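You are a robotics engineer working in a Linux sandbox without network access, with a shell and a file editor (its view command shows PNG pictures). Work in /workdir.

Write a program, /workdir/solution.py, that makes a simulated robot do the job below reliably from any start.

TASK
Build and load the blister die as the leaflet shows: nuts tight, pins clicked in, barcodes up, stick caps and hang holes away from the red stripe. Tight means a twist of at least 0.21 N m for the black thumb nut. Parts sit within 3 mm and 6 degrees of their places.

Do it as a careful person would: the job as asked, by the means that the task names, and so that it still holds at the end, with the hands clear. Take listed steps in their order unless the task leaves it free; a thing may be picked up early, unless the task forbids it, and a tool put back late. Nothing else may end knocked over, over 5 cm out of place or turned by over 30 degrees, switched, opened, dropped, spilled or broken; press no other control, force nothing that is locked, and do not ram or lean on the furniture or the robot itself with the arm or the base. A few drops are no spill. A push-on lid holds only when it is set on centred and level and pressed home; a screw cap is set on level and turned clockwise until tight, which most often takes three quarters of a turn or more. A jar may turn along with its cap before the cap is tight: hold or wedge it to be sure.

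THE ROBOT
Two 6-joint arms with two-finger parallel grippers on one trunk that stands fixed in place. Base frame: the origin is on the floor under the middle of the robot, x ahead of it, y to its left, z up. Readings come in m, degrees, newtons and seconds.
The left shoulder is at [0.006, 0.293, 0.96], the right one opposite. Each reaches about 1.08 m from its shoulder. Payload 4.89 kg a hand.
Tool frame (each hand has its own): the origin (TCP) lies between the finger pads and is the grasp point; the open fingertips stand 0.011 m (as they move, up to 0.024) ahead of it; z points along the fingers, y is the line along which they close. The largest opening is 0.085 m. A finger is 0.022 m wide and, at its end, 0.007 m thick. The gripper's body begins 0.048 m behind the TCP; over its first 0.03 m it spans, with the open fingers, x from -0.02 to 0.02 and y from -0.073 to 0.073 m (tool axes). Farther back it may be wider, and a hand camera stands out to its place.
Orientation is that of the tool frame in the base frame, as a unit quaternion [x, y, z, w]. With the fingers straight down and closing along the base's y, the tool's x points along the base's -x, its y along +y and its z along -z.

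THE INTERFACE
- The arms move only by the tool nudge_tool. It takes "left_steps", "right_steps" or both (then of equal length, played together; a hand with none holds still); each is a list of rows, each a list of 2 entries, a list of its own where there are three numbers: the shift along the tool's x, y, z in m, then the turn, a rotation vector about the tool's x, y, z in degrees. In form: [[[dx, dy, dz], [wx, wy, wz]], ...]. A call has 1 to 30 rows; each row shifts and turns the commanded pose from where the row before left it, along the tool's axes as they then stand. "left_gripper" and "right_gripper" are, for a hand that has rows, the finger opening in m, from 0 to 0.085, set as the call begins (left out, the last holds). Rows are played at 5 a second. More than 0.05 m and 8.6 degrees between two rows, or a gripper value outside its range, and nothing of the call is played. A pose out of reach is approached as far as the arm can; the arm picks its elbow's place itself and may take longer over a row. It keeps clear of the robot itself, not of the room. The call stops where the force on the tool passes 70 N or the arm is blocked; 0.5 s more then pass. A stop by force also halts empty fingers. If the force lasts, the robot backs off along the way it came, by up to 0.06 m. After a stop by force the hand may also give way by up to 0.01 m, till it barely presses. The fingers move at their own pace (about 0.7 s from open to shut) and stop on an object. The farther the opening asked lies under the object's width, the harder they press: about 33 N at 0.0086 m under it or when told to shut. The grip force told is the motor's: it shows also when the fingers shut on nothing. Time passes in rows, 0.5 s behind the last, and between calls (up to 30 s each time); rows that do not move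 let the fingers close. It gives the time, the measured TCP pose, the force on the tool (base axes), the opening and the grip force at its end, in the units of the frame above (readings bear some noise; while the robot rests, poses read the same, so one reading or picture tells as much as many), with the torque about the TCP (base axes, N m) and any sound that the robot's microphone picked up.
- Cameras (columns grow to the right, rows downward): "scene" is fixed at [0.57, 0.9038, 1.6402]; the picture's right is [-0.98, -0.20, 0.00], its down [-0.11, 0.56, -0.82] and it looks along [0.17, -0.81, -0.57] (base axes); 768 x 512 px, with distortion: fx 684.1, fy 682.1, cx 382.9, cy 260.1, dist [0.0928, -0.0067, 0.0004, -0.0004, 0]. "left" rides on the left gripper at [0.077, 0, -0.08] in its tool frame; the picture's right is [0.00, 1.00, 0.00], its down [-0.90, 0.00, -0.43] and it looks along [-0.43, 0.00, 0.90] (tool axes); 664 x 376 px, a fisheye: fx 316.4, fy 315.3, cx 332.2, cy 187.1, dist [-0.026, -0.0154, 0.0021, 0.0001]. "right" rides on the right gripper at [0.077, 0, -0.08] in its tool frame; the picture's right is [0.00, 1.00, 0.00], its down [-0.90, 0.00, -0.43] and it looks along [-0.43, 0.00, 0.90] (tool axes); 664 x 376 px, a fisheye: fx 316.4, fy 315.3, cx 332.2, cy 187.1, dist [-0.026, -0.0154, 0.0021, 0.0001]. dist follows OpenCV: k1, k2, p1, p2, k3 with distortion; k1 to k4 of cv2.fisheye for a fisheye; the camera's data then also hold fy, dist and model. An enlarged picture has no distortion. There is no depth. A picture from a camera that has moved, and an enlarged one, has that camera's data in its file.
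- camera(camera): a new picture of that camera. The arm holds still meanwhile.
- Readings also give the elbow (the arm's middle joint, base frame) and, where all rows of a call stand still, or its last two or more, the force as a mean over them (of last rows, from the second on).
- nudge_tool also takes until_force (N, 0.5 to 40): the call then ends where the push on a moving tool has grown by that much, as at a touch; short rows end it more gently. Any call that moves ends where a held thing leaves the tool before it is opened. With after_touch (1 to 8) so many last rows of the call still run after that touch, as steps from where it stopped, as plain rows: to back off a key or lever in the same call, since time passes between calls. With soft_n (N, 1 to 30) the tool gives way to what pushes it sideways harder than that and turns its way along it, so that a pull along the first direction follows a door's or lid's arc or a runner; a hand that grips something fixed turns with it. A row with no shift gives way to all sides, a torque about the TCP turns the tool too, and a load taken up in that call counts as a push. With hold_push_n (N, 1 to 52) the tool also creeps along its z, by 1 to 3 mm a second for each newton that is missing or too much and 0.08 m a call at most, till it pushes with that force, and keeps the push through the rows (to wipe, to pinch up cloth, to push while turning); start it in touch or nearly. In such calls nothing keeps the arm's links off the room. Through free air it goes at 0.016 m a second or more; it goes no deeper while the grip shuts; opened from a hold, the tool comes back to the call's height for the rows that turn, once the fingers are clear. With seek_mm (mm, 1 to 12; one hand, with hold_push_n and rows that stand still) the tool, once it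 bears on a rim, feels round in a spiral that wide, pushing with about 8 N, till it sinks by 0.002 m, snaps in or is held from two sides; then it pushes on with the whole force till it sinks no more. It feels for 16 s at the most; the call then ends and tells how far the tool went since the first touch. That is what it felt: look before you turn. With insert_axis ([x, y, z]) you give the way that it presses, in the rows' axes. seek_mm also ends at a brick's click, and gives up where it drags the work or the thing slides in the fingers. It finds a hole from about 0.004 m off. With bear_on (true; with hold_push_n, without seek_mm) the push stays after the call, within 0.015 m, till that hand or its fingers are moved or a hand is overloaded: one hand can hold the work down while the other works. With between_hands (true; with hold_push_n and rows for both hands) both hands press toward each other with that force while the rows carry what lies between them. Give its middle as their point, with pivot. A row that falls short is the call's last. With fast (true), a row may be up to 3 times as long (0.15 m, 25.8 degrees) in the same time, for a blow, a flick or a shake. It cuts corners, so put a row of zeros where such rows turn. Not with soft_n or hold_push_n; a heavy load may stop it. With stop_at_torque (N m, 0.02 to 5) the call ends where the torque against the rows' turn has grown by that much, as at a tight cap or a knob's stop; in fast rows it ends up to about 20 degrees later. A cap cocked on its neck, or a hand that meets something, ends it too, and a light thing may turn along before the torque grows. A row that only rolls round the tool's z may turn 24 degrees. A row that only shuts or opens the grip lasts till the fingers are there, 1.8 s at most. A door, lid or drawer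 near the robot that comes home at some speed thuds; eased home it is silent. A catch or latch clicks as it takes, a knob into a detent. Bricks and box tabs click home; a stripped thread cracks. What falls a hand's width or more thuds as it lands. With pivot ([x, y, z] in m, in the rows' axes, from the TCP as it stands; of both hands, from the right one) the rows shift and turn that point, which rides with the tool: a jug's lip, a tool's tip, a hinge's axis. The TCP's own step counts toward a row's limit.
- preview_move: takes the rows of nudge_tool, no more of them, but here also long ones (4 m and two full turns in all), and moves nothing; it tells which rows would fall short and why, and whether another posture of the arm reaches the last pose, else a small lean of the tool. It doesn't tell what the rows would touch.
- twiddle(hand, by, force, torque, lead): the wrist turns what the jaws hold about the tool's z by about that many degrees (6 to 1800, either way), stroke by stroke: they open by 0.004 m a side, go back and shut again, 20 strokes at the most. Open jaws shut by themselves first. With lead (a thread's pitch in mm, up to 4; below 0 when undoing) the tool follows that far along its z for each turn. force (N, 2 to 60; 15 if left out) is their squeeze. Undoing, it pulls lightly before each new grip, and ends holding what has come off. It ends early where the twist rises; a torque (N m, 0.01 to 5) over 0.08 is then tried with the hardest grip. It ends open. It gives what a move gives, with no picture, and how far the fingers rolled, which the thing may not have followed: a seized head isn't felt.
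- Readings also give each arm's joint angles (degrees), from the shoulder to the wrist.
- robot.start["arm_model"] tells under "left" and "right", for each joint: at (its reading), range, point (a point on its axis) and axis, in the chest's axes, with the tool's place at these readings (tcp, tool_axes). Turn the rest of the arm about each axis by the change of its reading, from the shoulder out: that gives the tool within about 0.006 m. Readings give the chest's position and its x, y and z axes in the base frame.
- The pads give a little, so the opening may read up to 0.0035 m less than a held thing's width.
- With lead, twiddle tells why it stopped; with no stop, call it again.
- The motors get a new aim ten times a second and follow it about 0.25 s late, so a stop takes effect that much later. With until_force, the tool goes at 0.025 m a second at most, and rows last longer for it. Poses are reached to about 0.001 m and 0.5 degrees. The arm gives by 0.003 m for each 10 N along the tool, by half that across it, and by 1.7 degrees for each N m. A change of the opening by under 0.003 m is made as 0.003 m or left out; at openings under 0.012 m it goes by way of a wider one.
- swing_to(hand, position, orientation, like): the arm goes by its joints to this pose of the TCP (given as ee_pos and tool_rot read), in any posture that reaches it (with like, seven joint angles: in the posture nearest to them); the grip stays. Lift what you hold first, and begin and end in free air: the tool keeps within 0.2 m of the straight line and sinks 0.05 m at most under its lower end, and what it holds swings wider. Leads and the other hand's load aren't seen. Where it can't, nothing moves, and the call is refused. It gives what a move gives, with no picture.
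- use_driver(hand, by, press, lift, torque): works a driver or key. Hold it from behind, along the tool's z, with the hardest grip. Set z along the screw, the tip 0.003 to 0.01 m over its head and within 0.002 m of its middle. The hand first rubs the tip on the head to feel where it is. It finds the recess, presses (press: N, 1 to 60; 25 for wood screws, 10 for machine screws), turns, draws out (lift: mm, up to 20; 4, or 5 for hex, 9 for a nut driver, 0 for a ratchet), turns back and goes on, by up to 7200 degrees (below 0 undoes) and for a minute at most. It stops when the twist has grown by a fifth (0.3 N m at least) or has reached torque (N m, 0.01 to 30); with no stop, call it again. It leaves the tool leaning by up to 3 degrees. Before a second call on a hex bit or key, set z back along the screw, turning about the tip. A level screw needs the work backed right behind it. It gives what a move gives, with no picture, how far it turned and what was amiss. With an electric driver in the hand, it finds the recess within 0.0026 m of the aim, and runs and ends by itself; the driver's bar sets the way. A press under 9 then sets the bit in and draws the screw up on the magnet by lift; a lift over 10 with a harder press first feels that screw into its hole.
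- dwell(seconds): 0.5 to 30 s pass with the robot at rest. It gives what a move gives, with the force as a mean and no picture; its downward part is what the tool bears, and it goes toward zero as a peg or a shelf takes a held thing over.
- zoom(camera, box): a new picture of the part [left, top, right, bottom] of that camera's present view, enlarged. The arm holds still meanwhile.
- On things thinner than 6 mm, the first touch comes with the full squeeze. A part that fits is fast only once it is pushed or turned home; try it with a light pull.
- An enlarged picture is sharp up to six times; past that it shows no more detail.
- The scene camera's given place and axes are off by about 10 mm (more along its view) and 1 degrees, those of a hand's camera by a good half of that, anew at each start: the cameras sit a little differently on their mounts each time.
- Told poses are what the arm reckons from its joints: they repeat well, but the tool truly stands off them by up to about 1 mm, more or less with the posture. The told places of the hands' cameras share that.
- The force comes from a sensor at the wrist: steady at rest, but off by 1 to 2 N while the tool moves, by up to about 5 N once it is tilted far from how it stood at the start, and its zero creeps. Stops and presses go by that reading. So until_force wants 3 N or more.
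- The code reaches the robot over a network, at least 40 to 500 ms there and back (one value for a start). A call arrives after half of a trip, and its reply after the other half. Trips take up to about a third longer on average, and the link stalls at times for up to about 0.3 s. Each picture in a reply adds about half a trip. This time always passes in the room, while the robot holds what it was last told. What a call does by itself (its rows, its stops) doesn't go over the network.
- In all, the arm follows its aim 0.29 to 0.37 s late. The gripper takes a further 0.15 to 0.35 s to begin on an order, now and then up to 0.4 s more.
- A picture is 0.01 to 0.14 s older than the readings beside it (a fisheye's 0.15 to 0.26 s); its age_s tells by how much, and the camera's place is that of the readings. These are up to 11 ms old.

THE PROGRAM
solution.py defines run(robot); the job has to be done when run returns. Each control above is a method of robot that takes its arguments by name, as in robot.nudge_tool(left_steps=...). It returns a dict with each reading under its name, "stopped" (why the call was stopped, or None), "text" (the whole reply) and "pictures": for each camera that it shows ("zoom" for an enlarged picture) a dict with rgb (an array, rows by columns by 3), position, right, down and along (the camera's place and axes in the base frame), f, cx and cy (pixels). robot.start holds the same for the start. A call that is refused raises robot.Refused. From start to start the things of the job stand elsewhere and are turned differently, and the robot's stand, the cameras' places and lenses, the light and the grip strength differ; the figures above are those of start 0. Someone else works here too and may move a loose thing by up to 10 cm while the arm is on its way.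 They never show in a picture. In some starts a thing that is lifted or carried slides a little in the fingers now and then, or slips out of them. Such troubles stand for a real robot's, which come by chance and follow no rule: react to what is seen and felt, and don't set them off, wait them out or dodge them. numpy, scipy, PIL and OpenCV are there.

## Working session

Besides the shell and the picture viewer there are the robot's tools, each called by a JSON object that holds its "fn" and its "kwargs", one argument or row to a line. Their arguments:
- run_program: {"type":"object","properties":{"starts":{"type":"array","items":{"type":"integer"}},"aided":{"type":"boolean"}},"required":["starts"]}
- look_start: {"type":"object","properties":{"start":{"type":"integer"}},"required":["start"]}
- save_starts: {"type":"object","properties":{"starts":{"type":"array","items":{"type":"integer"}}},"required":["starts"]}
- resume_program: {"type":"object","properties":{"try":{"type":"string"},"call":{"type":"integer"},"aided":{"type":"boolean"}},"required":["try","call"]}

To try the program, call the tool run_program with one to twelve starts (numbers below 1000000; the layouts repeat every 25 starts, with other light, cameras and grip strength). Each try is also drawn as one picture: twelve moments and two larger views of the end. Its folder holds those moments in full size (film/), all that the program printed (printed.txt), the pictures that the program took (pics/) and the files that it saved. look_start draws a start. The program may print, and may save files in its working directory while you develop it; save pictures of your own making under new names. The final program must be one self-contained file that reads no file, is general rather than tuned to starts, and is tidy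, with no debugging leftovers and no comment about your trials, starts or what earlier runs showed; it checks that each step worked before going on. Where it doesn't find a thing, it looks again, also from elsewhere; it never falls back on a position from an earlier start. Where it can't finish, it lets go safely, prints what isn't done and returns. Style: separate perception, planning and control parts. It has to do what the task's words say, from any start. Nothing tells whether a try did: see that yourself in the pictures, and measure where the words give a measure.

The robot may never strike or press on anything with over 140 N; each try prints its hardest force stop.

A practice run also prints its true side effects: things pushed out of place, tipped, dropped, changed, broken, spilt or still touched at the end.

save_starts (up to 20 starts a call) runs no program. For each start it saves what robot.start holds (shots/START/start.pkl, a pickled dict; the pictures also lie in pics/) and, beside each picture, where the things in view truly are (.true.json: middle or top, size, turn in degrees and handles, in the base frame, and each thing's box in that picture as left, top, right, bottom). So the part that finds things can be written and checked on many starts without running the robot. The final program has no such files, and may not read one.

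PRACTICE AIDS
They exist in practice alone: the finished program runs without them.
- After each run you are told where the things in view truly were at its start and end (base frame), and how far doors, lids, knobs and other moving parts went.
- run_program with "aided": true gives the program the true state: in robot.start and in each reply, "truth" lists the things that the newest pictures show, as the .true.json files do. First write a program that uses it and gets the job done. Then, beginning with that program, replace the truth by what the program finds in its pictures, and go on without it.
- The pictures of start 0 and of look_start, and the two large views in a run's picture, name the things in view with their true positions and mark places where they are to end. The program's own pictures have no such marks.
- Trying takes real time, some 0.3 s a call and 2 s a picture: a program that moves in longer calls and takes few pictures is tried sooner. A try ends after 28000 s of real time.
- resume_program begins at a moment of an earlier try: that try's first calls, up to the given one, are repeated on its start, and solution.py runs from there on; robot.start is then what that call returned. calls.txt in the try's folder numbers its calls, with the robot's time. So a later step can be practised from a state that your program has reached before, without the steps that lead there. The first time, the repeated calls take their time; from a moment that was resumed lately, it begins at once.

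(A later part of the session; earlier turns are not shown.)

```bash
cd /workdir/dev; cat src/70_control.py src/72_bench.py
```

```text
# ----------------------------------------------------------------------------
# Control: one arm
# ----------------------------------------------------------------------------

class Trouble(Exception):
    """A step went wrong in a way that another attempt may mend."""


class OutOfReach(Trouble):
    """No attempt can succeed while things lie as they do."""


class Arm:
    """One arm with its gripper and camera."""
    ROW_TIME, ROW_SHIFT, ROW_TURN, ROW_ROLL, ROWS = 0.2, 0.048, 8.4, 23.0, 30

    def __init__(self, robot, side):
        self.robot, self.side = robot, side
        self.reach, self.lens = Reach(robot.start, side), Lens(robot.start, side)
        self.reply = robot.start
        self.aim, self.sounds = self.pose, []

    def read(self, name):
        return self.reply[f"{self.side}_{name}"]

    @property
    def pose(self):
        return Pose(np.array(self.read("ee_pos")), Rotation.from_quat(self.read("tool_rot")).as_matrix())

    @property
    def opening(self):
        return self.read("grip_width")

    @property
    def force(self):
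        return np.array(self.read("wrist_force"))

    @property
    def twist(self):
        return self.read("ft_torque")[2]

    @property
    def pressing(self):
        return self.read("finger_force") > 1.0 and self.opening > 4 * MM

    def holds(self):
        """Whether something is in the fingers; a soft part may lose touch with them for a moment."""
        if not self.pressing:
            self.play([], rest=4)
        return self.pressing

    def heard(self, sound):
        return any(sound in line for line in self.sounds)

    def call(self, control, **arguments):
        try:
            reply = getattr(self.robot, control)(**arguments)
        except self.robot.Refused as refusal:
            raise Trouble(f"the robot refused: {refusal}") from refusal
        self.sounds += [line for line in reply["text"].splitlines() if line.startswith("heard")]
        return reply

    def steps(self, poses):
        """The rows that lead from the present aim through these poses, as a call's argument."""
        steps = [a.inv @ b for a, b in zip([self.aim] + poses, poses)]
        return {self.side + "_steps": [[step.p.tolist(), turn_of(step.R).round(6).tolist()] for step in steps]}

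    def play(self, poses, opening=None, rest=0, **options):
        """Runs through the poses, one a row; returns why it was stopped, or None."""
        poses = list(poses)
        poses += (poses[-1:] or [self.aim]) * rest
        while poses:
            batch, poses = poses[:self.ROWS], poses[self.ROWS:]
            arguments = self.steps(batch)
            if opening is not None:
                arguments[self.side + "_gripper"], opening = float(np.clip(opening, 0.0, 0.085)), None
            self.reply = self.call("nudge_tool", **arguments, **options)
            self.aim = batch[-1]
            if self.reply["stopped"] or "hold_push_n" in options:
                self.aim = self.pose
                return self.reply["stopped"]
        return None

    def rows(self, start, waypoints, speed):
        poses = [start]
        for waypoint in waypoints:
            if max(poses[-1].gap(waypoint)) > 1e-5:
                poses += self.reach.line(poses[-1], waypoint, min(self.ROW_SHIFT, speed * self.ROW_TIME), self.ROW_TURN)
        return poses[1:]

    def can_follow(self, waypoints):
        """Whether the robot finds this way within its reach."""
        rows = self.rows(self.aim, waypoints, 1.0)
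        rows = rows[::-1 - len(rows) // (self.ROWS + 1)][::-1]
        return not rows or "every row is in reach" in self.call("preview_move", **self.steps(rows))["text"]

    def move(self, *waypoints, speed=0.24, **options):
        """Moves through free air."""
        if stopped := self.play(self.rows(self.aim, waypoints, speed), **options):
            raise Trouble(f"the {self.side} arm was {stopped}")
        distance, angle = self.pose.gap(self.aim)
        if distance > 10 * MM or angle > 6:
            self.aim = self.pose
            raise Trouble(f"the {self.side} arm fell short of its aim")

    def settle(self, tool, tolerance=0.25 * MM, speed=0.08):
        """Moves to a pose and works off what the joints fall short of it."""
        self.move(tool, speed=speed, rest=1)
        for _ in range(3):
            miss = self.pose.p - tool.p
            self.aim = self.pose
            if np.linalg.norm(miss * vec(1, 1, 0.4)) < tolerance and self.pose.gap(tool)[1] < 0.2:
                break
            self.move(tool, rest=1)

    def feel_down(self, tool, force, speed=0.025):
        """Goes down to a pose unless it meets this force first; returns how far above the pose it ended."""
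        self.play(self.rows(self.aim, [tool], speed), until_force=force)
        return self.pose.p[2] - tool.p[2]

    def seek(self, push, width):
        """Presses straight down and feels round for a hole."""
        self.play([], rest=3, hold_push_n=push, seek_mm=width / MM, insert_axis=(self.aim.R.T @ -UP).tolist())

    def rise(self, height):
        """Goes straight up, slowly at first, as far as the arm gets."""
        self.move(self.aim.raised(min(height, 15 * MM)), speed=0.05)
        self.play(self.rows(self.aim, [self.aim.raised(max(0.0, height - 15 * MM))], 0.12), rest=2)
        self.aim = self.aim if self.pose.gap(self.aim)[0] < 10 * MM else self.pose

    def set_fingers(self, opening):
        """Gives the fingers more time if the call ends early, as it may when a soft part gives."""
        if self.play([], opening, rest=1):
            self.play([], opening, rest=5)

    def roll(self, angle, sink=0.0, **options):
        """Turns about the tool's axis, clockwise from behind, and goes along it by `sink`."""
        rows = max(1, int(np.ceil(abs(angle) / self.ROW_ROLL)))
        shares = np.arange(1, rows + 1) / rows
        return self.play([self.aim @ Pose(UP * sink * t, spin(angle * t)) for t in shares], **options)

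    def look(self, points=None):
        """An enlarged picture round `points`; without them, the widest square one."""
        least = self.lens.size[1] if points is None else 56
        points = (self.aim @ self.lens.mount)(UP) if points is None else points
        reply = self.call("zoom", camera=self.side, box=self.lens.box_round(self.aim, points, least))
        return Picture(reply["pictures"]["zoom"], self.lens, self.opening)

# ----------------------------------------------------------------------------
# Control: both arms at the table, and looking round
# ----------------------------------------------------------------------------

@dataclass(eq=False)
class Load:
    """A part in a hand."""
    part: Part
    grip: Grip
    held: Pose                  # the part's pose in the tool frame
    origin: Pose                # where it was taken from
    target: Site


class Bench:
    """One arm works at a time while the other is parked; the right one builds."""

    def __init__(self, robot):
        self.right, self.left = Arm(robot, "right"), Arm(robot, "left")
        self.reaches = [self.right.reach, self.left.reach]
        self.arm, self.load, self.world = self.right, None, None

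    @staticmethod
    def parking(arm):
        return hand_pose(vec(0.5, -0.5 * arm.reach.sign, 1.05))

    def park(self):
        self.travel(self.parking(self.arm), 0.085)

    def use(self, arm):
        if arm is not self.arm:
            self.park()
            self.arm = arm

    def use_for(self, place):
        self.use(self.left if self.world.die.inv(place)[1] > 0.3 else self.right)

    def try_travel(self, tool, opening=None, beyond=()):
        """Takes the working hand to a pose by a clear route that can go on to those `beyond`, if there is one."""
        arm, load = self.arm, self.load
        body = [Solid.of(*hand_boxes(max(arm.opening, opening or 0)))]
        body += [load.part.kind.solid.at(load.held)] if load else []
        for waypoints in islice(routes(arm.reach, self.world, Solid.union(body), arm.aim, tool, bool(load)), 5):
            if arm.can_follow([*waypoints, *beyond]):
                arm.move(*waypoints, speed=0.14 if load else 0.24, opening=opening, rest=2)
                return True
        return False

    def travel(self, tool, opening=None):
        if not self.try_travel(tool, opening):
            raise Trouble("there is no clear way for the hand")

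    def face(self, target, yaw=0, slant=-10, distance=0.34):
        """Turns the working camera on a place; returns whether it could."""
        tool = view_of(self.arm.reach, self.arm.lens, self.world, target, yaw, slant, distance)
        try:
            return tool is not None and self.try_travel(tool, 0.085)
        except Trouble:
            return False

    def close_look(self, kind, pose):
        margin = 25 * MM if kind.small else 10 * MM
        return self.arm.look(kind.solid.at(pose).grown(margin * vec(1, 1, 0)).corners)


class Scout:
    """Looks round with the hand cameras and keeps the world up to date."""
    FIRST_VIEWS = [(0.82, -0.2), (0.72, -0.3), (0.8, -0.05), (0.8, -0.45), (0.65, -0.1)]
    # Views are given by yaw, slant and distance.
    CALIBRATION_VIEWS = [(0, -20, 0.34), (0, 0, 0.23), (80, 0, 0.23), (80, -10, 0.32), (150, 0, 0.28),
                         (-100, -10, 0.32), (-100, 0, 0.23)]
    CLOSE_VIEWS = [(0, 0, 0.22), (100, 0, 0.22), (-100, 0, 0.22), (0, -25, 0.22)]
    ROUND_VIEWS = [(0, -10, 0.3), (100, -10, 0.25), (-100, -10, 0.25)]
    SEARCH_VIEWS = [(0, -10, 0.26), (100, 5, 0.26), (-100, 5, 0.26)]

    def __init__(self, bench):
        self.bench = bench

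    @property
    def world(self):
        return self.bench.world

    def survey(self):
        """Calibrates both cameras and maps the table."""
        bench = self.bench
        bench.use(bench.right)
        bench.world = World(self.locate_die())
        die, pictures = self.calibrate(0, 0.0)
        bench.world = World(die)
        pictures += self.sweep([(-130, 0), (-130, -240), (-130, -480), (110, -480), (110, -240), (110, 0)])
        bench.use(bench.left)
        left_side = self.sweep([(-130, 400), (-130, 220), (110, 400), (110, 220)])
        bench.left.lens.balance(left_side[0])
        self.calibrate(-40, 0.03)
        for picture in (pictures + left_side) * 2:
            self.world.observe(picture, LOOSE_KINDS)
            picture.cache.clear()
        self.world.map_backdrop(pictures + left_side)

    def locate_die(self):
        left, right = self.bench.left, self.bench.right
        left.move(self.bench.parking(left))
        for x, y in self.FIRST_VIEWS:
            right.move(hand_pose(vec(x, y, 1.04), 0, -10), opening=0.085, rest=2)
            picture = right.look()
            right.lens.balance(picture)
            if die := find_die(picture):
                return die
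        raise Trouble("the base plate is not to be seen")

    def calibrate(self, yaw, farther):
        """Finds the working camera's mount, and the die's place, from several looks at the die."""
        arm, die, pictures = self.bench.arm, self.world.die, []
        for turn_on in (0, 25, -25):
            pictures += [arm.look() for view_yaw, slant, distance in self.CALIBRATION_VIEWS
                         if self.bench.face(die(mm(-38, 0, 0)), yaw + turn_on + view_yaw, slant, distance + farther)]
            arm.lens.mount = arm.lens.told
            pose, misfit = calibrate(arm.lens, pictures, die, DIE.outline)
            if misfit < 1.2:
                return pose, pictures
        raise Trouble(f"the {arm.side} camera's pictures of the base plate don't agree")

    def sweep(self, spots):
        pictures = [self.bench.arm.look() for x, y in spots if self.bench.face(self.world.die(mm(x, y, -12)))]
        if not pictures:
            raise Trouble("the table can't be looked over")
        return pictures

    def scan(self, kind, looks):
        """Looks at places from given views till one more part of a kind is known; returns whether it is."""
        bench, world, examined = self.bench, self.world, []
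        wanted = world.missing(kind) - 1
        for spot, view in looks:
            bench.use_for(spot)
            if bench.face(spot, *view):
                picture = bench.arm.look()
                world.observe(picture, PLAIN_KINDS)
                for line in world.unexplained_brass(picture) if kind.family is PIN else []:
                    if world.missing(kind) > wanted and sum(crosses(line, other) for other in examined) < 2:
                        examined.append(line)
                        self.examine(line)
            if world.missing(kind) <= wanted:
                return True
        return False

    def examine(self, line):
        """Looks closely, from several sides, at what may be a pin on a line of sight."""
        spot = next((point for point in line if self.world.opaque().distance(point) > 4 * MM), line[0])
        region = Solid.of((spot - mm(35, 35, 5), spot + mm(35, 35, 20))).corners
        pictures = [self.bench.arm.look(region) for view in self.CLOSE_VIEWS if self.bench.face(spot, *view)]
        self.world.locate_pin(line, pictures)

    def round_loss(self, kind):
        """The looks at the place where a part of a kind was lost, if one was."""
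        lost = self.world.lost.get(kind.family)
        return [] if lost is None else [(vec(*lost[:2], TABLE), view) for view in self.ROUND_VIEWS]

    def search(self, kind):
        """Looks from where one was lost to all over the table, till one more part of a kind is known."""
        near = self.world.lost.get(kind.family, self.world.die.p)
        spots = [self.world.die(mm(x, y, -12)) for x in (-160, -30, 100) for y in range(-540, 460, 140)]
        spots.sort(key=lambda spot: np.linalg.norm(spot - near))
        if not self.scan(kind, self.round_loss(kind) + [(spot, view) for view in self.SEARCH_VIEWS for spot in spots]):
            raise OutOfReach(f"a {kind.family.name} is not to be found")

    def miss(self, part):
        """Forgets a part that isn't where it should be, and looks round that place."""
        arm = self.bench.arm
        self.world.forget(part)
        arm.rise(max(0.0, TABLE + 0.09 - arm.aim.p[2]))
        if self.world.missing(part.kind) > 0:
            self.scan(part.kind, self.round_loss(part.kind))

    def inspect(self, part):
        """Brings a part's pose up to date from where the hand stands; returns whether it is still there."""
        picture = self.bench.close_look(part.kind, part.pose)
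        fit = self.world.refit(picture, part)
        if fit.sight < 0.4:
            return True
        if fit.share > part.kind.good:
            part.pose, part.grain = fit.pose, self.world.grain(picture, fit.pose)
            return True
        self.miss(part)
        return False

    def sits(self, part):
        """Whether a part is at its noted place; looks from other sides before it says no."""
        for view in [None] + self.CLOSE_VIEWS:
            if view is None or self.bench.face(part.pose.p, *view):
                fit = self.world.refit(self.bench.close_look(part.kind, part.pose), part)
                distance, angle = fit.pose.gap(part.pose)
                if fit.merit > 0.5 and distance < (6 if part.kind is STICK else 3) * MM and angle < 5:
                    return True
        return False

    def confirm(self, *parts):
        """Makes sure that parts are at their noted places."""
        for part in parts:
            self.bench.use_for(part.pose.p)
            if not self.sits(part):
                self.miss(part)
                raise Trouble(f"a {part.kind.name} doesn't sit where it should")
```

```bash
cd /workdir/dev; cat src/75_handling.py; cat exp/log.py exp/dbg.py
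```

```text
# ----------------------------------------------------------------------------
# Control: carrying parts
# ----------------------------------------------------------------------------

class Carrier:
    """Takes parts up, carries them and sets them down."""
    PROBES = [(0, 0), (1.6, 0), (-1.6, 0), (0, 1.6), (0, -1.6), (3.2, 0), (-3.2, 0)]

    def __init__(self, bench, scout):
        self.bench, self.scout = bench, scout

    @property
    def world(self):
        return self.bench.world

    @property
    def arm(self):
        return self.bench.arm

    def fetch(self, kind, *goals):
        """Gets a part into the right hand so that it can be set at one of the goals."""
        reaches, kinds = self.bench.reaches, [kind] + [STRAY_PIN] * (kind is PIN)
        if not self.world.loose(*kinds):
            self.scout.search(kind)
        for _ in range(10):
            if not self.world.loose(*kinds):
                break
            targets = [Site.seat(reaches[0], self.world, kind, goal) for goal in goals]
            errand = plan_errand(reaches, self.world, self.world.loose(*kinds), targets)
            if errand is None:
                self.scout.confirm(*self.world.loose_round(self.world.loose(*kinds)))
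                raise OutOfReach(f"no {kind.name} can be reached")
            if self.take(*errand):
                if errand[1] in targets:
                    return
                self.lay_down().failed.clear()
        raise Trouble(f"no {kind.name} could be taken")

    def clear_round_die(self):
        """Moves the parts away that the built die would keep the hands from."""
        for _ in range(8):
            errand = plan_rescue(self.bench.reaches, self.world)
            if errand is None:
                return
            if self.take(*errand):
                self.lay_down().failed.clear()

    def line_up(self, part, target):
        """Hovers over a part and looks again till the plan to take it to `target` holds; None if it no longer does."""
        for looks in range(5):
            transfer = plan_transfer(Site.source(target.reach, self.world, part), target, part.failed)
            if transfer is None:
                return None
            above = transfer.pick.tool.raised(HOVER)
            distance, angle = above.gap(self.arm.aim)
            if looks and distance < 15 * MM and angle < 25:
                return transfer.pick
            if not self.bench.try_travel(above, transfer.pick.grip.width + PLAY, [transfer.pick.tool]):
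                part.failed.append(transfer.pick.grip)
                return None
            if not self.scout.inspect(part):
                return None
        return None

    def take(self, part, target):
        """Takes a part in a grip that gets it to `target`; returns False if it has to be planned anew."""
        self.bench.use(self.bench.right if target.reach is self.bench.right.reach else self.bench.left)
        stance = self.line_up(part, target)
        if stance is None:
            return False
        arm, tool, grip, seen = self.arm, stance.tool, stance.grip, part.pose
        arm.move(tool.raised(HOVER - 10 * MM), opening=grip.width + PLAY)
        arm.settle(tool.raised(LAST_LOOK), 0.5 * MM)
        if not self.scout.inspect(part):
            return False
        if part.pose.gap(seen)[0] > 2.5 * MM or part.pose.gap(seen)[1] > 10:
            arm.rise(HOVER - LAST_LOOK)
            return False
        part.failed.append(grip)
        self.shut_on(part, stance)
        place = stance.pose.p + part.pose.p - seen.p + UP * (arm.pose.p[2] - tool.p[2]) * grip.grounded
        held = replace(grip.tool.inv, p=arm.pose.inv(place) * vec(1, 0, 1) + grip.tool.inv.p * vec(0, 1, 0))
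        origin = stance.pose.shifted(stance.exit * vec(1, 1, 0))
        self.bench.load, part.state = Load(part, grip, held, origin, target), "held"
        if stance.exit.any():
            arm.move(arm.aim.raised(stance.exit[2]), arm.aim.shifted(stance.exit), speed=0.03)
        arm.rise(HOVER)
        self.check_load()
        return True

    def shut_on(self, part, stance):
        arm, grip = self.arm, stance.grip
        arm.feel_down(stance.tool.raised(-1.5 * MM * grip.grounded), 5.0)
        if arm.pose.p[2] > stance.tool.p[2] + 2.5 * MM:
            raise Trouble(f"the fingers met something beside a {part.kind.name}")
        arm.set_fingers(grip.shut)
        if not arm.holds() or grip.exact and abs(arm.opening - grip.width) > max(4 * MM, grip.width / 7):
            arm.set_fingers(grip.width + PLAY)
            self.scout.miss(part)
            raise Trouble(f"the fingers didn't shut on a {part.kind.name} as they should")

    def check_load(self):
        if not self.arm.holds():
            raise Trouble(f"a {self.bench.load.part.kind.name} has slipped out of the fingers")

    def gauge_load(self):
        """Looks how the load sits in the fingers. A lying pin is too small for that, and is felt into its hole."""
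        load, kind = self.bench.load, self.bench.load.part.kind
        if load.grip.exact and kind is not PIN:
            picture = self.bench.close_look(kind, self.arm.aim @ load.held)
            squeeze = self.arm.opening / load.grip.width if kind is BLISTER else 1.0
            load.held = picture.tool.inv @ fit_load(picture, kind, picture.tool @ load.held, squeeze)

    def carry(self, height):
        """Brings the load to `height` over its target; returns its pose there and the tool's."""
        load = self.bench.load
        for stance in islice(load.target.stances(load.grip), 5):
            if self.bench.try_travel(stance.tool.raised(height + 15 * MM), beyond=[stance.tool]):
                self.check_load()
                self.gauge_load()
                tool = stance.pose @ load.held.inv
                self.arm.settle(tool.raised(height))
                self.check_load()
                return stance.pose, tool
        raise Trouble(f"there is no clear way for a {load.part.kind.name}")

    def find_hole(self, tool, entry, inside, force):
        """Lowers a pin from `entry` above a pose, and a little beside it, till it gets within `inside` of it."""
        across = tool.R[:, 1]
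        ahead = cross(across, UP)
        for x, y in self.PROBES:
            aim = tool.shifted((x * ahead + y * across) * MM)
            if x or y:
                self.arm.move(self.arm.aim.at_height(tool.p[2] + entry), speed=0.05)
                self.arm.settle(aim.raised(entry))
            height = self.arm.feel_down(aim, force)
            self.check_load()
            if height < inside:
                return True
        return False

    def let_go(self, pose, state):
        """Opens the fingers, notes the part at `pose` and rises to the hover above it."""
        load = self.bench.load
        self.arm.set_fingers(load.grip.width + PLAY)
        load.part.pose, load.part.state, self.bench.load = pose, state, None
        self.arm.rise(HOVER)
        return load.part

    def lay_down(self):
        """Sets the load down at its target as a loose part."""
        load = self.bench.load
        pose, tool = self.carry(25 * MM)
        if load.target.kind is STANDING_PIN:
            self.find_hole(tool, 11 * MM, 5 * MM, 4.0)
        elif self.arm.feel_down(tool, 4.0) > 9 * MM:
            raise Trouble(f"something lies where a {load.part.kind.name} is to be laid down")
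        load.part.kind = load.target.kind
        return self.let_go(pose.levelled, "loose")

    def recover(self):
        """After trouble: puts back what the hand still holds, or frees the hand and looks for what it has lost."""
        arm, load = self.arm, self.bench.load
        arm.play([], rest=2)
        if load and arm.holds():
            arm.rise(max(0.0, min(HOVER, TABLE + 0.13 - arm.aim.p[2])))
            aimed_at = load.target.pose.p
            load.target = Site(arm.reach, self.world, load.part.kind, load.origin, load.part)
            self.lay_down()
            if self.bench.face(aimed_at):
                self.world.observe(arm.look(), PLAIN_KINDS)
            return
        if arm.pressing:
            arm.set_fingers(arm.opening + PLAY)
        self.bench.load = None
        if load:
            load.part.pose = arm.pose @ load.held
            self.scout.miss(load.part)
        elif self.world:
            arm.rise(max(0.0, min(HOVER, TABLE + 0.13 - arm.aim.p[2])))
            self.world.observe(arm.look(), PLAIN_KINDS)

    def free_hand(self):
        """Leaves the hand empty, if need be by setting its load down on whatever lies below."""
        with suppress(Trouble):
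            self.recover()
        if load := self.bench.load:
            self.arm.feel_down(self.arm.aim.at_height(TABLE), 4.0)
            self.let_go(self.arm.pose @ load.held, "loose")


import sys, builtins, traceback
_log=open('log.txt','w'); _print=builtins.print; _said=set()
def print(*a,**k):
    _print(*a,**k,file=_log,flush=True)
    if a and isinstance(a[0],str) and a[0].startswith(('Trying','Giving','Not done','Done','!')) and str(a) not in _said:
        _said.add(str(a)); _print(*[str(x)[:110] for x in a],**k)
def wrap_method(cls,name,before=None,after=None):
    f=getattr(cls,name)
    def g(self,*a,**k):
        if before: before(self,*a,**k)
        r=f(self,*a,**k)
        if after: after(self,r,*a,**k)
        return r
    setattr(cls,name,g)
def _call(self,reply,control,**k):
    if control!='nudge_tool': return
    LAST_T[0]=reply['time']
    ex=[l[:90] for l in extra_text(reply) if 'as much as was asked' not in l and 'amount asked' not in l]
    if ex: print(f"    [{reply['time']}] w={reply[self.side+'_grip_width']*1000:.1f} g={reply[self.side+'_finger_force']}",ex)
wrap_method(Arm,'call',after=_call)
def brief(arm,tag,ref):
    d=(arm.pose.p-ref.p)*1000
    print(f"  {tag} t={arm.reply['time']} d={d.round(1)} r={turn_of(arm.pose.R@ref.R.T).round(1)} w={arm.opening*1000:.1f} g={arm.read('finger_force')} F={arm.force}")
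REF=[None]; B=[None]
wrap_method(Bench,'__init__',after=lambda b,r,*a: B.__setitem__(0,b))
def D(p): return (B[0].world.die.inv(p)*1000).round()
wrap_method(Arm,'feel_down',after=lambda s,r,tool,*a,**k: (REF.__setitem__(0,tool),brief(s,'feel',tool)))
wrap_method(Arm,'seek',after=lambda s,r,*a,**k: brief(s,'seek',REF[0]))
wrap_method(Arm,'can_follow',after=lambda s,r,*a,**k: r or print('  preview says no',s.reply['time']))
_move=Arm.move
def _logged_move(self,*w,**k):
    try: return _move(self,*w,**k)
    except Trouble as t: print('  move trouble',t,fmt(w[-1].inv@self.pose),self.reply['time']); raise
Arm.move=_logged_move
def _take0(c,part,stance):
    print(f"take {part.kind.name} {c.arm.side} t={c.arm.reply['time']} pic={_n[0]} at {D(part.pose.p)} yaw {part.pose.yaw:.0f} lean {stance.tool.lean:.0f} w {stance.grip.width*1000:.1f} cost {stance.grip.cost:.1f}+{stance.cost:.1f}",'exit' if stance.exit.any() else '')
wrap_method(Carrier,'shut_on',before=_take0)
wrap_method(Arm,'set_fingers',after=lambda a,r,o: a.read('finger_force')>0.7 and o!=25*MM and o!=16*MM and print(f"  shut w={a.opening*1000:.1f} g={a.read('finger_force')}"))
wrap_method(Carrier,'take',after=lambda c,r,*a: r or print('  take: plan anew',c.arm.reply['time'],_n[0]))
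_fit_load=fit_load
def fit_load(picture,kind,pose,squeeze):
    r=_fit_load(picture,kind,pose,squeeze)
    if r is not pose: print('  ! load slid',_n[0],kind.name,fmt(pose.inv@r))
    return r
_refit=World.refit; LOGFIT=[None]
def _logged_refit(W,picture,part):
    f=_refit(W,picture,part)
    if LOGFIT[0] is part:
        d=part.pose.inv@f.pose; print(f'  seen {_n[0]} {part.kind.name} {(d.p*1000).round(1)} {d.yaw:.1f} ({f.share:.2f} {f.sight:.2f})')
    return f
World.refit=_logged_refit
for _m in ('sits','inspect'): wrap_method(Scout,_m,before=lambda s,part: LOGFIT.__setitem__(0,part),after=lambda s,r,part: LOGFIT.__setitem__(0,None))
TW=[]
wrap_method(Arm,'roll',after=lambda a,r,angle,*x,**k: TW.append(int(round(a.twist*100))) if angle==3.0 else None)
wrap_method(Job,'draw_up',before=lambda j,idle: TW.clear(),after=lambda j,r,idle: print('  draw_up',r,idle,TW,'z',round((j.arm.pose.p[2]-0.752)*1000,1)))
wrap_method(Job,'regrip',after=lambda j,r,*a: print('  regrip',round(j.arm.opening*1000,1),j.arm.read('finger_force'),'z',round((j.arm.pose.p[2]-0.752)*1000,1)))
PRESS=[False,None]
wrap_method(Job,'push_in',before=lambda j,t: (PRESS.__setitem__(0,[]),PRESS.__setitem__(1,t)),after=lambda j,r,p: (print('  push','held' if j.bench.load else 'top',PRESS[0],round(r*1000,1),j.arm.heard('snap')),PRESS.__setitem__(0,False)))
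wrap_method(Arm,'play',after=lambda a,r,poses,*x,**k: PRESS[0].append((round(float(a.force[2])),round(float(a.pose.p[2]-PRESS[1].p[2])*1000,1))) if PRESS[0] is not False else None)
def _persist(j,r,action,*a):
    if j.world: dump_state(j.bench,f"t{int(now(j.bench)):04d}")
    print('=',action.__name__,r,now(j.bench),'pic',_n[0])
wrap_method(Job,'persist',after=_persist)
wrap_method(Scout,'survey',after=lambda s,r: (dump_state(s.bench,'survey'),print('! survey' if any(s.world.missing(k) for k in LOOSE_KINDS) else 'survey',s.world.die.p,{k.name:s.world.missing(k) for k in LOOSE_KINDS if s.world.missing(k)})))
wrap_method(Scout,'search',before=lambda s,k: print('search',k.name,'pic',_n[0]))
wrap_method(Scout,'scan',after=lambda s,r,k,l: print('  scan',k.name,r,'pic',_n[0],now(s.bench)))
wrap_method(Scout,'examine',before=lambda s,l: print('  examine',D(l[0]),'pic',_n[0]))
wrap_method(World,'pin_at',after=lambda W,r,m,a: print('  pin_at',D(m),a.round(2),r.kind.name))
wrap_method(World,'forget',before=lambda W,p: print('  forget',p.kind.name,p.state,D(p.pose.p),'pic',_n[0]))
wrap_method(World,'add',before=lambda W,p: LAST_T[0]>150 and print('  add',p.kind.name,D(p.pose.p),round(p.pose.yaw),'pic',_n[0]))
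wrap_method(Carrier,'lay_down',before=lambda c: print('lay down at',D(c.bench.load.target.pose.p)))
wrap_method(Carrier,'recover',before=lambda c: print('recover',c.arm.side,c.world and D(c.arm.pose.p),'load' if c.bench.load else '',c.arm.pressing))

import pickle, time, glob
np.set_printoptions(precision=4, suppress=True, linewidth=200)
def keep(pic, name, **extra):
    ok, buf = cv2.imencode('.jpg', pic.rgb[..., ::-1], [cv2.IMWRITE_JPEG_QUALITY, 98, cv2.IMWRITE_JPEG_SAMPLING_FACTOR, cv2.IMWRITE_JPEG_SAMPLING_FACTOR_444])
    pickle.dump(dict(png=buf, f=pic.f, centre=pic.centre, tool=(pic.tool.p, pic.tool.R), told=(pic.lens.told.p, pic.lens.told.R), mount=(pic.lens.mount.p, pic.lens.mount.R), gains=pic.lens.gains, opening=pic.opening, **extra), open(name + '.pk', 'wb'))
    return pic
def extra_text(reply):
    return [l for l in reply['text'].split('\n') if l.strip() and not l.startswith(('time', 'left', 'right', 'chest', 'truth', 'stops so far'))]
def state(arm, tag='', ref=None):
    ref = ref or arm.aim
    d = (arm.pose.p - ref.p)*1000
    print(f"{tag} t={arm.reply['time']} d={d.round(1)} r={turn_of(arm.pose.R@ref.R.T).round(1)} w={arm.opening*1000:.1f} g={arm.read('finger_force')} F={arm.force} T={arm.read('ft_torque')}", extra_text(arm.reply) or '')
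KINDS={k.name:k for k in LOOSE_KINDS+[STANDING_PIN,STRAY_PIN]}
def now(b): return max(b.right.reply["time"],b.left.reply["time"])
def dump_state(b, name='state'):
    W=b.world; P=lambda p:(p.p,p.R); S=lambda s:(s.middles,s.axes,s.halves)
    d=dict(die=P(W.die), parts=[(p.kind.name,P(p.pose),p.grain,p.state) for p in W.parts], fixtures=[S(s) for s in W.fixtures], backdrop=S(W.backdrop), lost={k.name:v for k,v in W.lost.items()},
           lens={a.side:(P(a.lens.mount),P(a.lens.told),a.lens.gains) for a in (b.right,b.left)}, arm=b.arm.side, time=LAST_T[0] or now(b))
    pickle.dump(d,open(name+'.st','wb'))
LAST_T=[0]
def load_state(b, path):
    d=pickle.load(open(path,'rb')); W=b.world=World(Pose(*d['die']))
    W.parts=[Part(KINDS[n],Pose(*p),g,state=s) for n,p,g,s in d['parts']]; W.fixtures=[Solid(*s) for s in d['fixtures']]; W.backdrop=Solid(*d['backdrop'])
    W.lost={KINDS[k]:v for k,v in d.get('lost',{}).items()}
    for a in (b.right,b.left):
        m,t,g=d['lens'][a.side]; a.lens.mount,a.lens.told,a.lens.gains=Pose(*m),Pose(*t),g
    b.arm=getattr(b,d['arm'])
_look=Arm.look; _n=[0]; TAG=['p']; EXTRA={}
def _logged_look(self, points=None):
    p=_look(self,points); _n[0]+=1
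    keep(p, f'{_n[0]:03d}_{self.side[0]}_{TAG[0]}',**EXTRA); return p
Arm.look=_logged_look
_close=Bench.close_look
def _close_look(b,kind,pose):
    EXTRA.update(kind=kind.name,pose=(pose.p,pose.R))
    try: return _close(b,kind,pose)
    finally: EXTRA.clear()
Bench.close_look=_close_look
def find_state(robot):
    t=robot.start['time']; p=np.array(robot.start['right_ee_pos']); best=None
    for f in sorted(glob.glob('/workdir/runs/*/*.st'),reverse=True):
        d=pickle.load(open(f,'rb')); tt=d.get('time') or -9
        if abs(tt-t)<1.5 and (best is None or abs(tt-t)<best[0]-0.01): best=(abs(tt-t),f)
    print('! state',best); return best[1]
def begin(robot,path=None):
    if robot.start['time']<1:
        j=Job(robot); j.scout.survey(); j.bench.use(j.arm); return j
    then=robot.start; robot.start=pickle.load(open('/workdir/shots/0/start.pkl','rb')); j=Job(robot); robot.start=then
    for a in (j.bench.right,j.bench.left): a.reply=then; a.aim=a.pose
    load_state(j.bench,path or find_state(robot)); return j
def fmt(P): return f'{(P.p*1000).round(1)} {turn_of(P.R).round(1)}'
```

```bash
cd /workdir/dev; grep -v "hits \[\] \[\]" /tmp/shuf.txt | head -40; grep -c "undone \[\]" /tmp/shuf.txt; for s in 63 66 67; do echo == $s; grep -n "push \|Trying\|Giving\|snap" ../runs/025_start$s/log.txt | cut -c1-330 | head -40; done
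```

```text
100 undone [] sim 1033s calls 532 cpu 15s hits [] [('r bar', -64, 391, -150, 225)]
115 undone [] sim 993s calls 515 cpu 19s hits [] [('b nut', -103, 88, -125, 200)]
119 undone [] sim 1007s calls 518 cpu 14s hits [] [('b nut', -91, 145, -125, 175)]
129 undone [] sim 973s calls 493 cpu 9s hits [] [('ister', -65, -153, -175, -350)]
130 undone [] sim 1054s calls 532 cpu 11s hits [] [('r bar', 133, 121, -150, 225)]
135 undone [] sim 1011s calls 525 cpu 15s hits [] [('card', 39, -218, 73, -208)]
136 undone [] sim 1030s calls 529 cpu 13s hits [] [('ister', -39, -179, -175, -425)]
143 undone [] sim 1047s calls 533 cpu 12s hits [] [('r bar', -32, 350, -175, 225)]
165 undone [] sim 991s calls 513 cpu 14s hits [] [('ister', -145, -179, -175, -425)]
168 undone [] sim 1034s calls 532 cpu 13s hits [] [('r bar', -54, 408, -125, 200)]
173 undone [] sim 1002s calls 516 cpu 13s hits [] [('r bar', -85, 426, -150, 175)]
185 undone [] sim 1043s calls 541 cpu 17s hits [] [('card', 39, -218, 73, -208)]
191 undone [] sim 1020s calls 528 cpu 20s hits [] [('ister', -138, -165, -175, -175)]
100
== 63
114:Trying again: the right arm fell short of its aim
141:    [1001.1] w=12.1 g=46.7 ['heard: snap']
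142:  push held [(14, 3.3), (15, -0.3), (1, -0.3)] -0.3 True
151:    [1043.1] w=12.1 g=46.2 ['heard: snap']
152:  push held [(15, 3.6), (15, -0.7), (1, -0.7)] -0.7 True
161:    [1086.3] w=12.1 g=46.7 ['heard: snap']
162:  push held [(8, 5.5), (13, 4.1), (13, -0.2), (1, -0.2)] -0.2 True
171:  push held [(8, 5.8), (15, 5.3), (20, 3.9), (24, 1.6), (25, -2.2), (0, -2.3)] -2.3 False
173:  push top [(8, 3.9), (16, 3.8), (24, 3.7), (32, 3.5), (39, 3.5), (44, 3.3), (52, 3.1), (3, 4.1)] 4.1 False
175:Trying again: a guide pin doesn't click in
183:  push held [(9, 5.9), (16, 5.3), (21, 3.9), (24, 1.5), (25, -2.4), (0, -2.4)] -2.4 False
185:  push top [(9, 3.9), (17, 3.8), (25, 3.5), (32, 3.3), (38, 3.3), (45, 3.1), (53, 3.1), (3, 3.9)] 3.9 False
187:Trying again: a guide pin doesn't click in
195:  push held [(8, 5.5), (15, 5.0), (19, 3.9), (24, 2.1), (24, -1.6), (28, -3.3), (-2, -3.3)] -3.3 False
197:  push top [(9, 4.6), (16, 4.5), (24, 4.1), (32, 4.0), (38, 3.5), (45, 3.4), (52, 3.3), (4, 4.3)] 4.3 False
201:Trying again: a guide pin doesn't click in
209:  push held [(11, 6.8), (14, 5.5), (19, 3.9), (18, -0.2), (21, -2.8), (5, -0.6)] -0.6 False
211:  push top [(1, -5.4)] -5.4 False
221:Trying again: a standing guide pin doesn't sit where it should
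243:  push held [(8, 6.1), (16, 5.7), (19, 3.6), (24, 2.1), (24, -2.2), (0, -2.2)] -2.2 False
245:  push top [(8, 3.6), (16, 3.5), (24, 3.3), (31, 3.2), (39, 3.2), (45, 3.0), (52, 2.5), (3, 3.6)] 3.6 False
247:Trying again: a guide pin doesn't click in
255:  push held [(9, 5.8), (16, 5.2), (22, 3.8), (24, 1.4), (24, -2.4), (-1, -2.4)] -2.4 False
257:  push top [(9, 4.2), (17, 4.0), (25, 3.9), (33, 3.7), (38, 3.6), (46, 3.2), (53, 3.0), (3, 4.1)] 4.1 False
261:Trying again: a guide pin doesn't click in
269:  push held [(8, 5.5), (15, 5.3), (20, 3.6), (24, 2.0), (24, -1.9), (27, -4.1), (-1, -4.0)] -4.0 False
271:  push top [(9, 4.0), (16, 3.8), (24, 3.7), (31, 3.6), (37, 3.4), (45, 3.2), (52, 2.9), (3, 3.9)] 3.9 False
275:Trying again: a guide pin doesn't click in
283:  push held [(10, 6.7), (16, 6.0), (18, 4.2), (18, 0.0), (20, -2.8), (5, -1.5)] -1.5 False
285:  push top [(1, -2.4)] -2.4 False
295:Trying again: a standing guide pin doesn't sit where it should
== 66
10:Trying again: the right arm was stopped in row 22 (right hand): the held thing left the tool; the commanded pose is now the measured one
57:Trying again: the right arm was stopped in row 19 (right hand): the held thing left the tool; the commanded pose is now the measured one
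107:Giving up: a guide pin is not to be found
154:Trying again: the right arm was stopped in row 4 (right hand): the held thing left the tool; the commanded pose is now the measured one
204:    [1441.9] w=11.9 g=38.1 ['heard: snap']
205:  push held [(7, 5.9), (13, 5.5), (18, 4.0), (21, 2.8), (22, -1.0), (0, -1.0)] -1.0 True
219:    [1487.5] w=11.6 g=37.5 ['heard: snap']
220:  push held [(11, 3.9), (12, -0.1), (0, -0.1)] -0.1 True
234:    [1539.4] w=11.9 g=37.7 ['heard: snap']
235:  push held [(8, 5.9), (14, 5.5), (18, 3.9), (15, -0.2), (0, -0.2)] -0.2 True
249:  push held [(8, 6.3), (15, 5.8), (20, 4.1), (25, 3.0), (25, -0.7), (26, -3.4), (0, -3.4)] -3.4 False
251:  push top [(7, 3.6), (15, 3.4), (23, 3.3), (31, 3.4), (38, 3.3), (43, 2.9), (51, 2.8), (58, 2.6), (3, 3.7)] 3.7 False
253:Trying again: a guide pin doesn't click in
258:Giving up: a guide pin can't be pressed
== 67
140:  push held [(8, 6.1), (14, 5.6), (19, 4.1), (22, 2.9), (24, 0.0), (26, -2.6), (1, -2.6)] -2.6 False
142:  push top [(8, 3.8), (15, 3.7), (21, 3.6), (27, 3.1), (34, 3.0), (39, 2.9), (45, 2.7), (51, 2.6), (58, 2.6), (3, 2.9)] 2.9 False
144:Trying again: a guide pin doesn't click in
152:  push held [(8, 6.8), (13, 6.3), (17, 4.9), (20, 3.6), (23, 1.2), (24, -2.9), (0, -3.0)] -3.0 False
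154:  push top [(8, 3.9), (14, 3.8), (21, 3.7), (27, 3.6), (33, 3.3), (38, 3.2), (45, 3.1), (51, 3.1), (57, 2.9), (3, 4.0)] 4.0 False
159:Trying again: a guide pin doesn't click in
172:  push held [(14, 5.4), (20, 4.5), (23, 2.5), (26, 0.4), (29, -1.7), (33, -2.9), (1, -1.9)] -1.9 False
174:  push top [(1, -5.1)] -5.1 False
184:Trying again: a standing guide pin doesn't sit where it should
189:Giving up: no guide pin can be reached
```

```bash
cd /workdir/dev; sed -n 133,225p ../runs/025_start63/log.txt | cut -c1-200
```

```text
  draw_up True 0.02 [35, 37, 38] z 58.4
= screw_on_nut True 964.3 pic 72
  seen 73 standing guide pin [0.5 0.4 0. ] 0.0 (0.92 1.00)
  seen 74 standing guide pin [0.1 0.1 0. ] 0.0 (1.00 1.00)
take standing guide pin right t=978.2 pic=74 at [-155.  -90.    0.] yaw 0 lean 0 w 11.8 cost 0.0+1.0 
  feel t=981.1 d=[-0.4  0.6 -0.5] r=[-0.2  0.   0. ] w=18.0 g=0.0 F=[ 1.1 -0.1  1.2]
  shut w=12.1 g=47.0
  feel t=998.1 d=[-0.1 -0.3  4.4] r=[0.  0.1 0.3] w=12.1 g=46.5 F=[-1.1 -0.5  9.3]
    [1001.1] w=12.1 g=46.7 ['heard: snap']
  push held [(14, 3.3), (15, -0.3), (1, -0.3)] -0.3 True
  seen 76 standing guide pin [-0.3  0.5  0. ] 0.0 (1.00 1.00)
= click_in_pin True 1007.6 pic 76
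  seen 77 standing guide pin [-0.3  1.2  0. ] 0.0 (0.95 1.00)
  seen 78 standing guide pin [-0.1 -0.2  0. ] 0.0 (1.00 1.00)
take standing guide pin right t=1020.5 pic=78 at [-156.   55.    0.] yaw 0 lean 0 w 11.8 cost 0.0+1.0 
  feel t=1023.3 d=[ 0.1 -0.6  0.8] r=[ 0.1 -0.2  0.1] w=17.7 g=0.0 F=[1.  0.3 1. ]
  shut w=12.1 g=47.2
  feel t=1040.2 d=[ 0.1 -0.4  5.4] r=[0.2 0.1 0.1] w=12.1 g=46.4 F=[-1.8 -0.6 10. ]
    [1043.1] w=12.1 g=46.2 ['heard: snap']
  push held [(15, 3.6), (15, -0.7), (1, -0.7)] -0.7 True
  seen 80 standing guide pin [-0.3  0.4  0. ] 0.0 (1.00 1.00)
= click_in_pin True 1049.5 pic 80
  seen 81 standing guide pin [-0.7  1.5  0. ] 0.0 (0.95 1.00)
  seen 82 standing guide pin [-0.1  0.   0. ] 0.0 (1.00 1.00)
take standing guide pin right t=1062.1 pic=82 at [-156.   20.    0.] yaw 0 lean 0 w 11.8 cost 0.0+1.0 
  feel t=1065.0 d=[-0.2 -0.3 -0.4] r=[-0.1  0.1 -0.2] w=17.0 g=0.1 F=[ 0.4 -0.3  0.9]
  shut w=12.1 g=47.1
  feel t=1081.8 d=[-0.1 -0.3  5.5] r=[ 0.3 -0.2 -0.5] w=12.1 g=47.2 F=[ 0.8 -0.6  1.9]
    [1086.3] w=12.1 g=46.7 ['heard: snap']
  push held [(8, 5.5), (13, 4.1), (13, -0.2), (1, -0.2)] -0.2 True
  seen 84 standing guide pin [-0.3  0.5  0. ] 0.0 (1.00 1.00)
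= click_in_pin True 1092.5 pic 84
  seen 85 standing guide pin [-0.6  1.6  0. ] 0.0 (0.97 1.00)
  seen 86 standing guide pin [-0.1 -0.   0. ] 0.0 (1.00 1.00)
take standing guide pin right t=1104.9 pic=86 at [-156.  -52.    0.] yaw 0 lean 0 w 11.8 cost 0.0+1.0 
  feel t=1107.7 d=[ 0.1  0.  -0.8] r=[ 0.3 -0.3  0.3] w=17.7 g=0.0 F=[0.4 0.1 0.8]
  shut w=12.1 g=46.8
  feel t=1124.2 d=[-0.  -0.3  5.7] r=[ 0.3 -0.2 -0.3] w=12.1 g=46.9 F=[0.5 0.7 0.9]
  push held [(8, 5.8), (15, 5.3), (20, 3.9), (24, 1.6), (25, -2.2), (0, -2.3)] -2.3 False
  feel t=1148.7 d=[-0.5 -0.2  8.1] r=[0.3 0.1 0. ] w=0.0 g=36.6 F=[1.  0.5 1.6]
  push top [(8, 3.9), (16, 3.8), (24, 3.7), (32, 3.5), (39, 3.5), (44, 3.3), (52, 3.1), (3, 4.1)] 4.1 False
  seen 88 standing guide pin [2.7 0.4 0. ] 0.0 (0.74 1.00)
Trying again: a guide pin doesn't click in
recover right [-45. -71. 136.]  False
  seen 90 standing guide pin [0.7 0.6 0. ] 0.0 (0.84 1.00)
  seen 91 standing guide pin [ 0.1 -0.2  0. ] 0.0 (0.82 1.00)
take standing guide pin right t=1179.5 pic=91 at [-44. -71.  38.] yaw -0 lean 10 w 11.8 cost 0.5+0.0 
  feel t=1182.4 d=[-0.2 -0.3  0.4] r=[-0.2  0.1 -0.3] w=18.0 g=0.2 F=[0.5 0.2 0.8]
  shut w=11.5 g=46.8
  feel t=1198.3 d=[0.8 0.1 5.8] r=[-0.2 -0.   0.2] w=11.5 g=46.4 F=[0.7 0.  1.2]
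  push held [(9, 5.9), (16, 5.3), (21, 3.9), (24, 1.5), (25, -2.4), (0, -2.4)] -2.4 False
  feel t=1220.5 d=[0.  0.2 8.1] r=[-0.1  0.  -0.1] w=0.0 g=37.1 F=[0.7 0.2 1.8]
  push top [(9, 3.9), (17, 3.8), (25, 3.5), (32, 3.3), (38, 3.3), (45, 3.1), (53, 3.1), (3, 3.9)] 3.9 False
  seen 93 standing guide pin [2.7 0.6 0. ] 0.0 (0.82 1.00)
Trying again: a guide pin doesn't click in
recover right [-45. -71. 137.]  False
  seen 95 standing guide pin [1.2 0.8 0. ] 0.0 (0.80 1.00)
  seen 96 standing guide pin [ 0.2 -0.3  0. ] 0.0 (0.86 1.00)
take standing guide pin right t=1250.6 pic=96 at [-44. -71.  38.] yaw -0 lean 10 w 11.8 cost 0.5+0.0 
  feel t=1253.5 d=[-0.4 -0.5 -0.2] r=[ 0.3 -0.4 -0.1] w=18.0 g=0.0 F=[0.3 0.1 0.5]
  shut w=12.1 g=46.5
  feel t=1269.3 d=[1.  0.1 5.5] r=[ 0.   0.4 -0.2] w=12.1 g=47.0 F=[0.9 0.4 1. ]
  push held [(8, 5.5), (15, 5.0), (19, 3.9), (24, 2.1), (24, -1.6), (28, -3.3), (-2, -3.3)] -3.3 False
  feel t=1295.8 d=[0.  0.1 8.8] r=[ 0.2 -0.2 -0.1] w=0.0 g=36.4 F=[0.9 1.3 1.7]
  push top [(9, 4.6), (16, 4.5), (24, 4.1), (32, 4.0), (38, 3.5), (45, 3.4), (52, 3.3), (4, 4.3)] 4.3 False
  seen 98 standing guide pin [3.4 0.9 0. ] 0.0 (0.74 1.00)
  seen 99 standing guide pin [3.4 0.8 0. ] 0.0 (0.82 1.00)
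  seen 100 standing guide pin [1.4 2.4 0. ] 0.0 (0.54 1.00)
Trying again: a guide pin doesn't click in
recover right [-42. -84. 153.]  False
  seen 102 standing guide pin [1.4 1.  0. ] 0.0 (0.72 1.00)
  seen 103 standing guide pin [ 0.2 -0.   0. ] 0.0 (0.78 1.00)
take standing guide pin right t=1336.6 pic=103 at [-43. -71.  38.] yaw -0 lean 20 w 11.8 cost 1.0+0.0 
  feel t=1339.5 d=[-0.3  0.3 -0.1] r=[-0.1  0.  -0.2] w=18.3 g=0.0 F=[1.5 0.1 1.8]
  shut w=12.1 g=47.3
  feel t=1355.2 d=[-0.2  1.1  6.8] r=[-0.  -0.2 -0.1] w=12.1 g=46.8 F=[1.4 0.1 2.2]
  push held [(11, 6.8), (14, 5.5), (19, 3.9), (18, -0.2), (21, -2.8), (5, -0.6)] -0.6 False
  feel t=1380.3 d=[ 0.3 -0.5 -0.3] r=[ 0.2  0.1 -0.4] w=0.0 g=37.5 F=[ 0.9 -0.4  0.8]
  push top [(1, -5.4)] -5.4 False
  seen 105 standing guide pin [6.6 2.5 0. ] 0.0 (0.46 1.00)
  seen 106 standing guide pin [1.3 2.  0. ] 0.0 (0.33 1.00)
  seen 107 standing guide pin [4.3 4.  0. ] 0.0 (0.28 1.00)
  seen 108 standing guide pin [8. 1. 0.] 0.0 (0.28 1.00)
  seen 109 standing guide pin [0. 0. 0.] 0.0 (0.00 1.00)
  forget standing guide pin home [-45. -72.  34.] pic 109
  examine [-16. -68.  -8.] pic 110
  pin_at [-35. -68.  40.] [0.98 0.2  0.06] stray guide pin
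  scan standing guide pin True pic 114 1431.0
Trying again: a standing guide pin doesn't sit where it should
recover right [ 18. -69. 117.]  False
  seen 116 stray guide pin [-0.   0.2  0. ] -0.8 (0.87 1.00)
  seen 117 stray guide pin [-0.  -0.1  0. ] -0.1 (0.85 1.00)
take stray guide pin right t=1447.0 pic=117 at [-43. -70.  40.] yaw 11 lean 0 w 11.8 cost 1.0+1.6 
```

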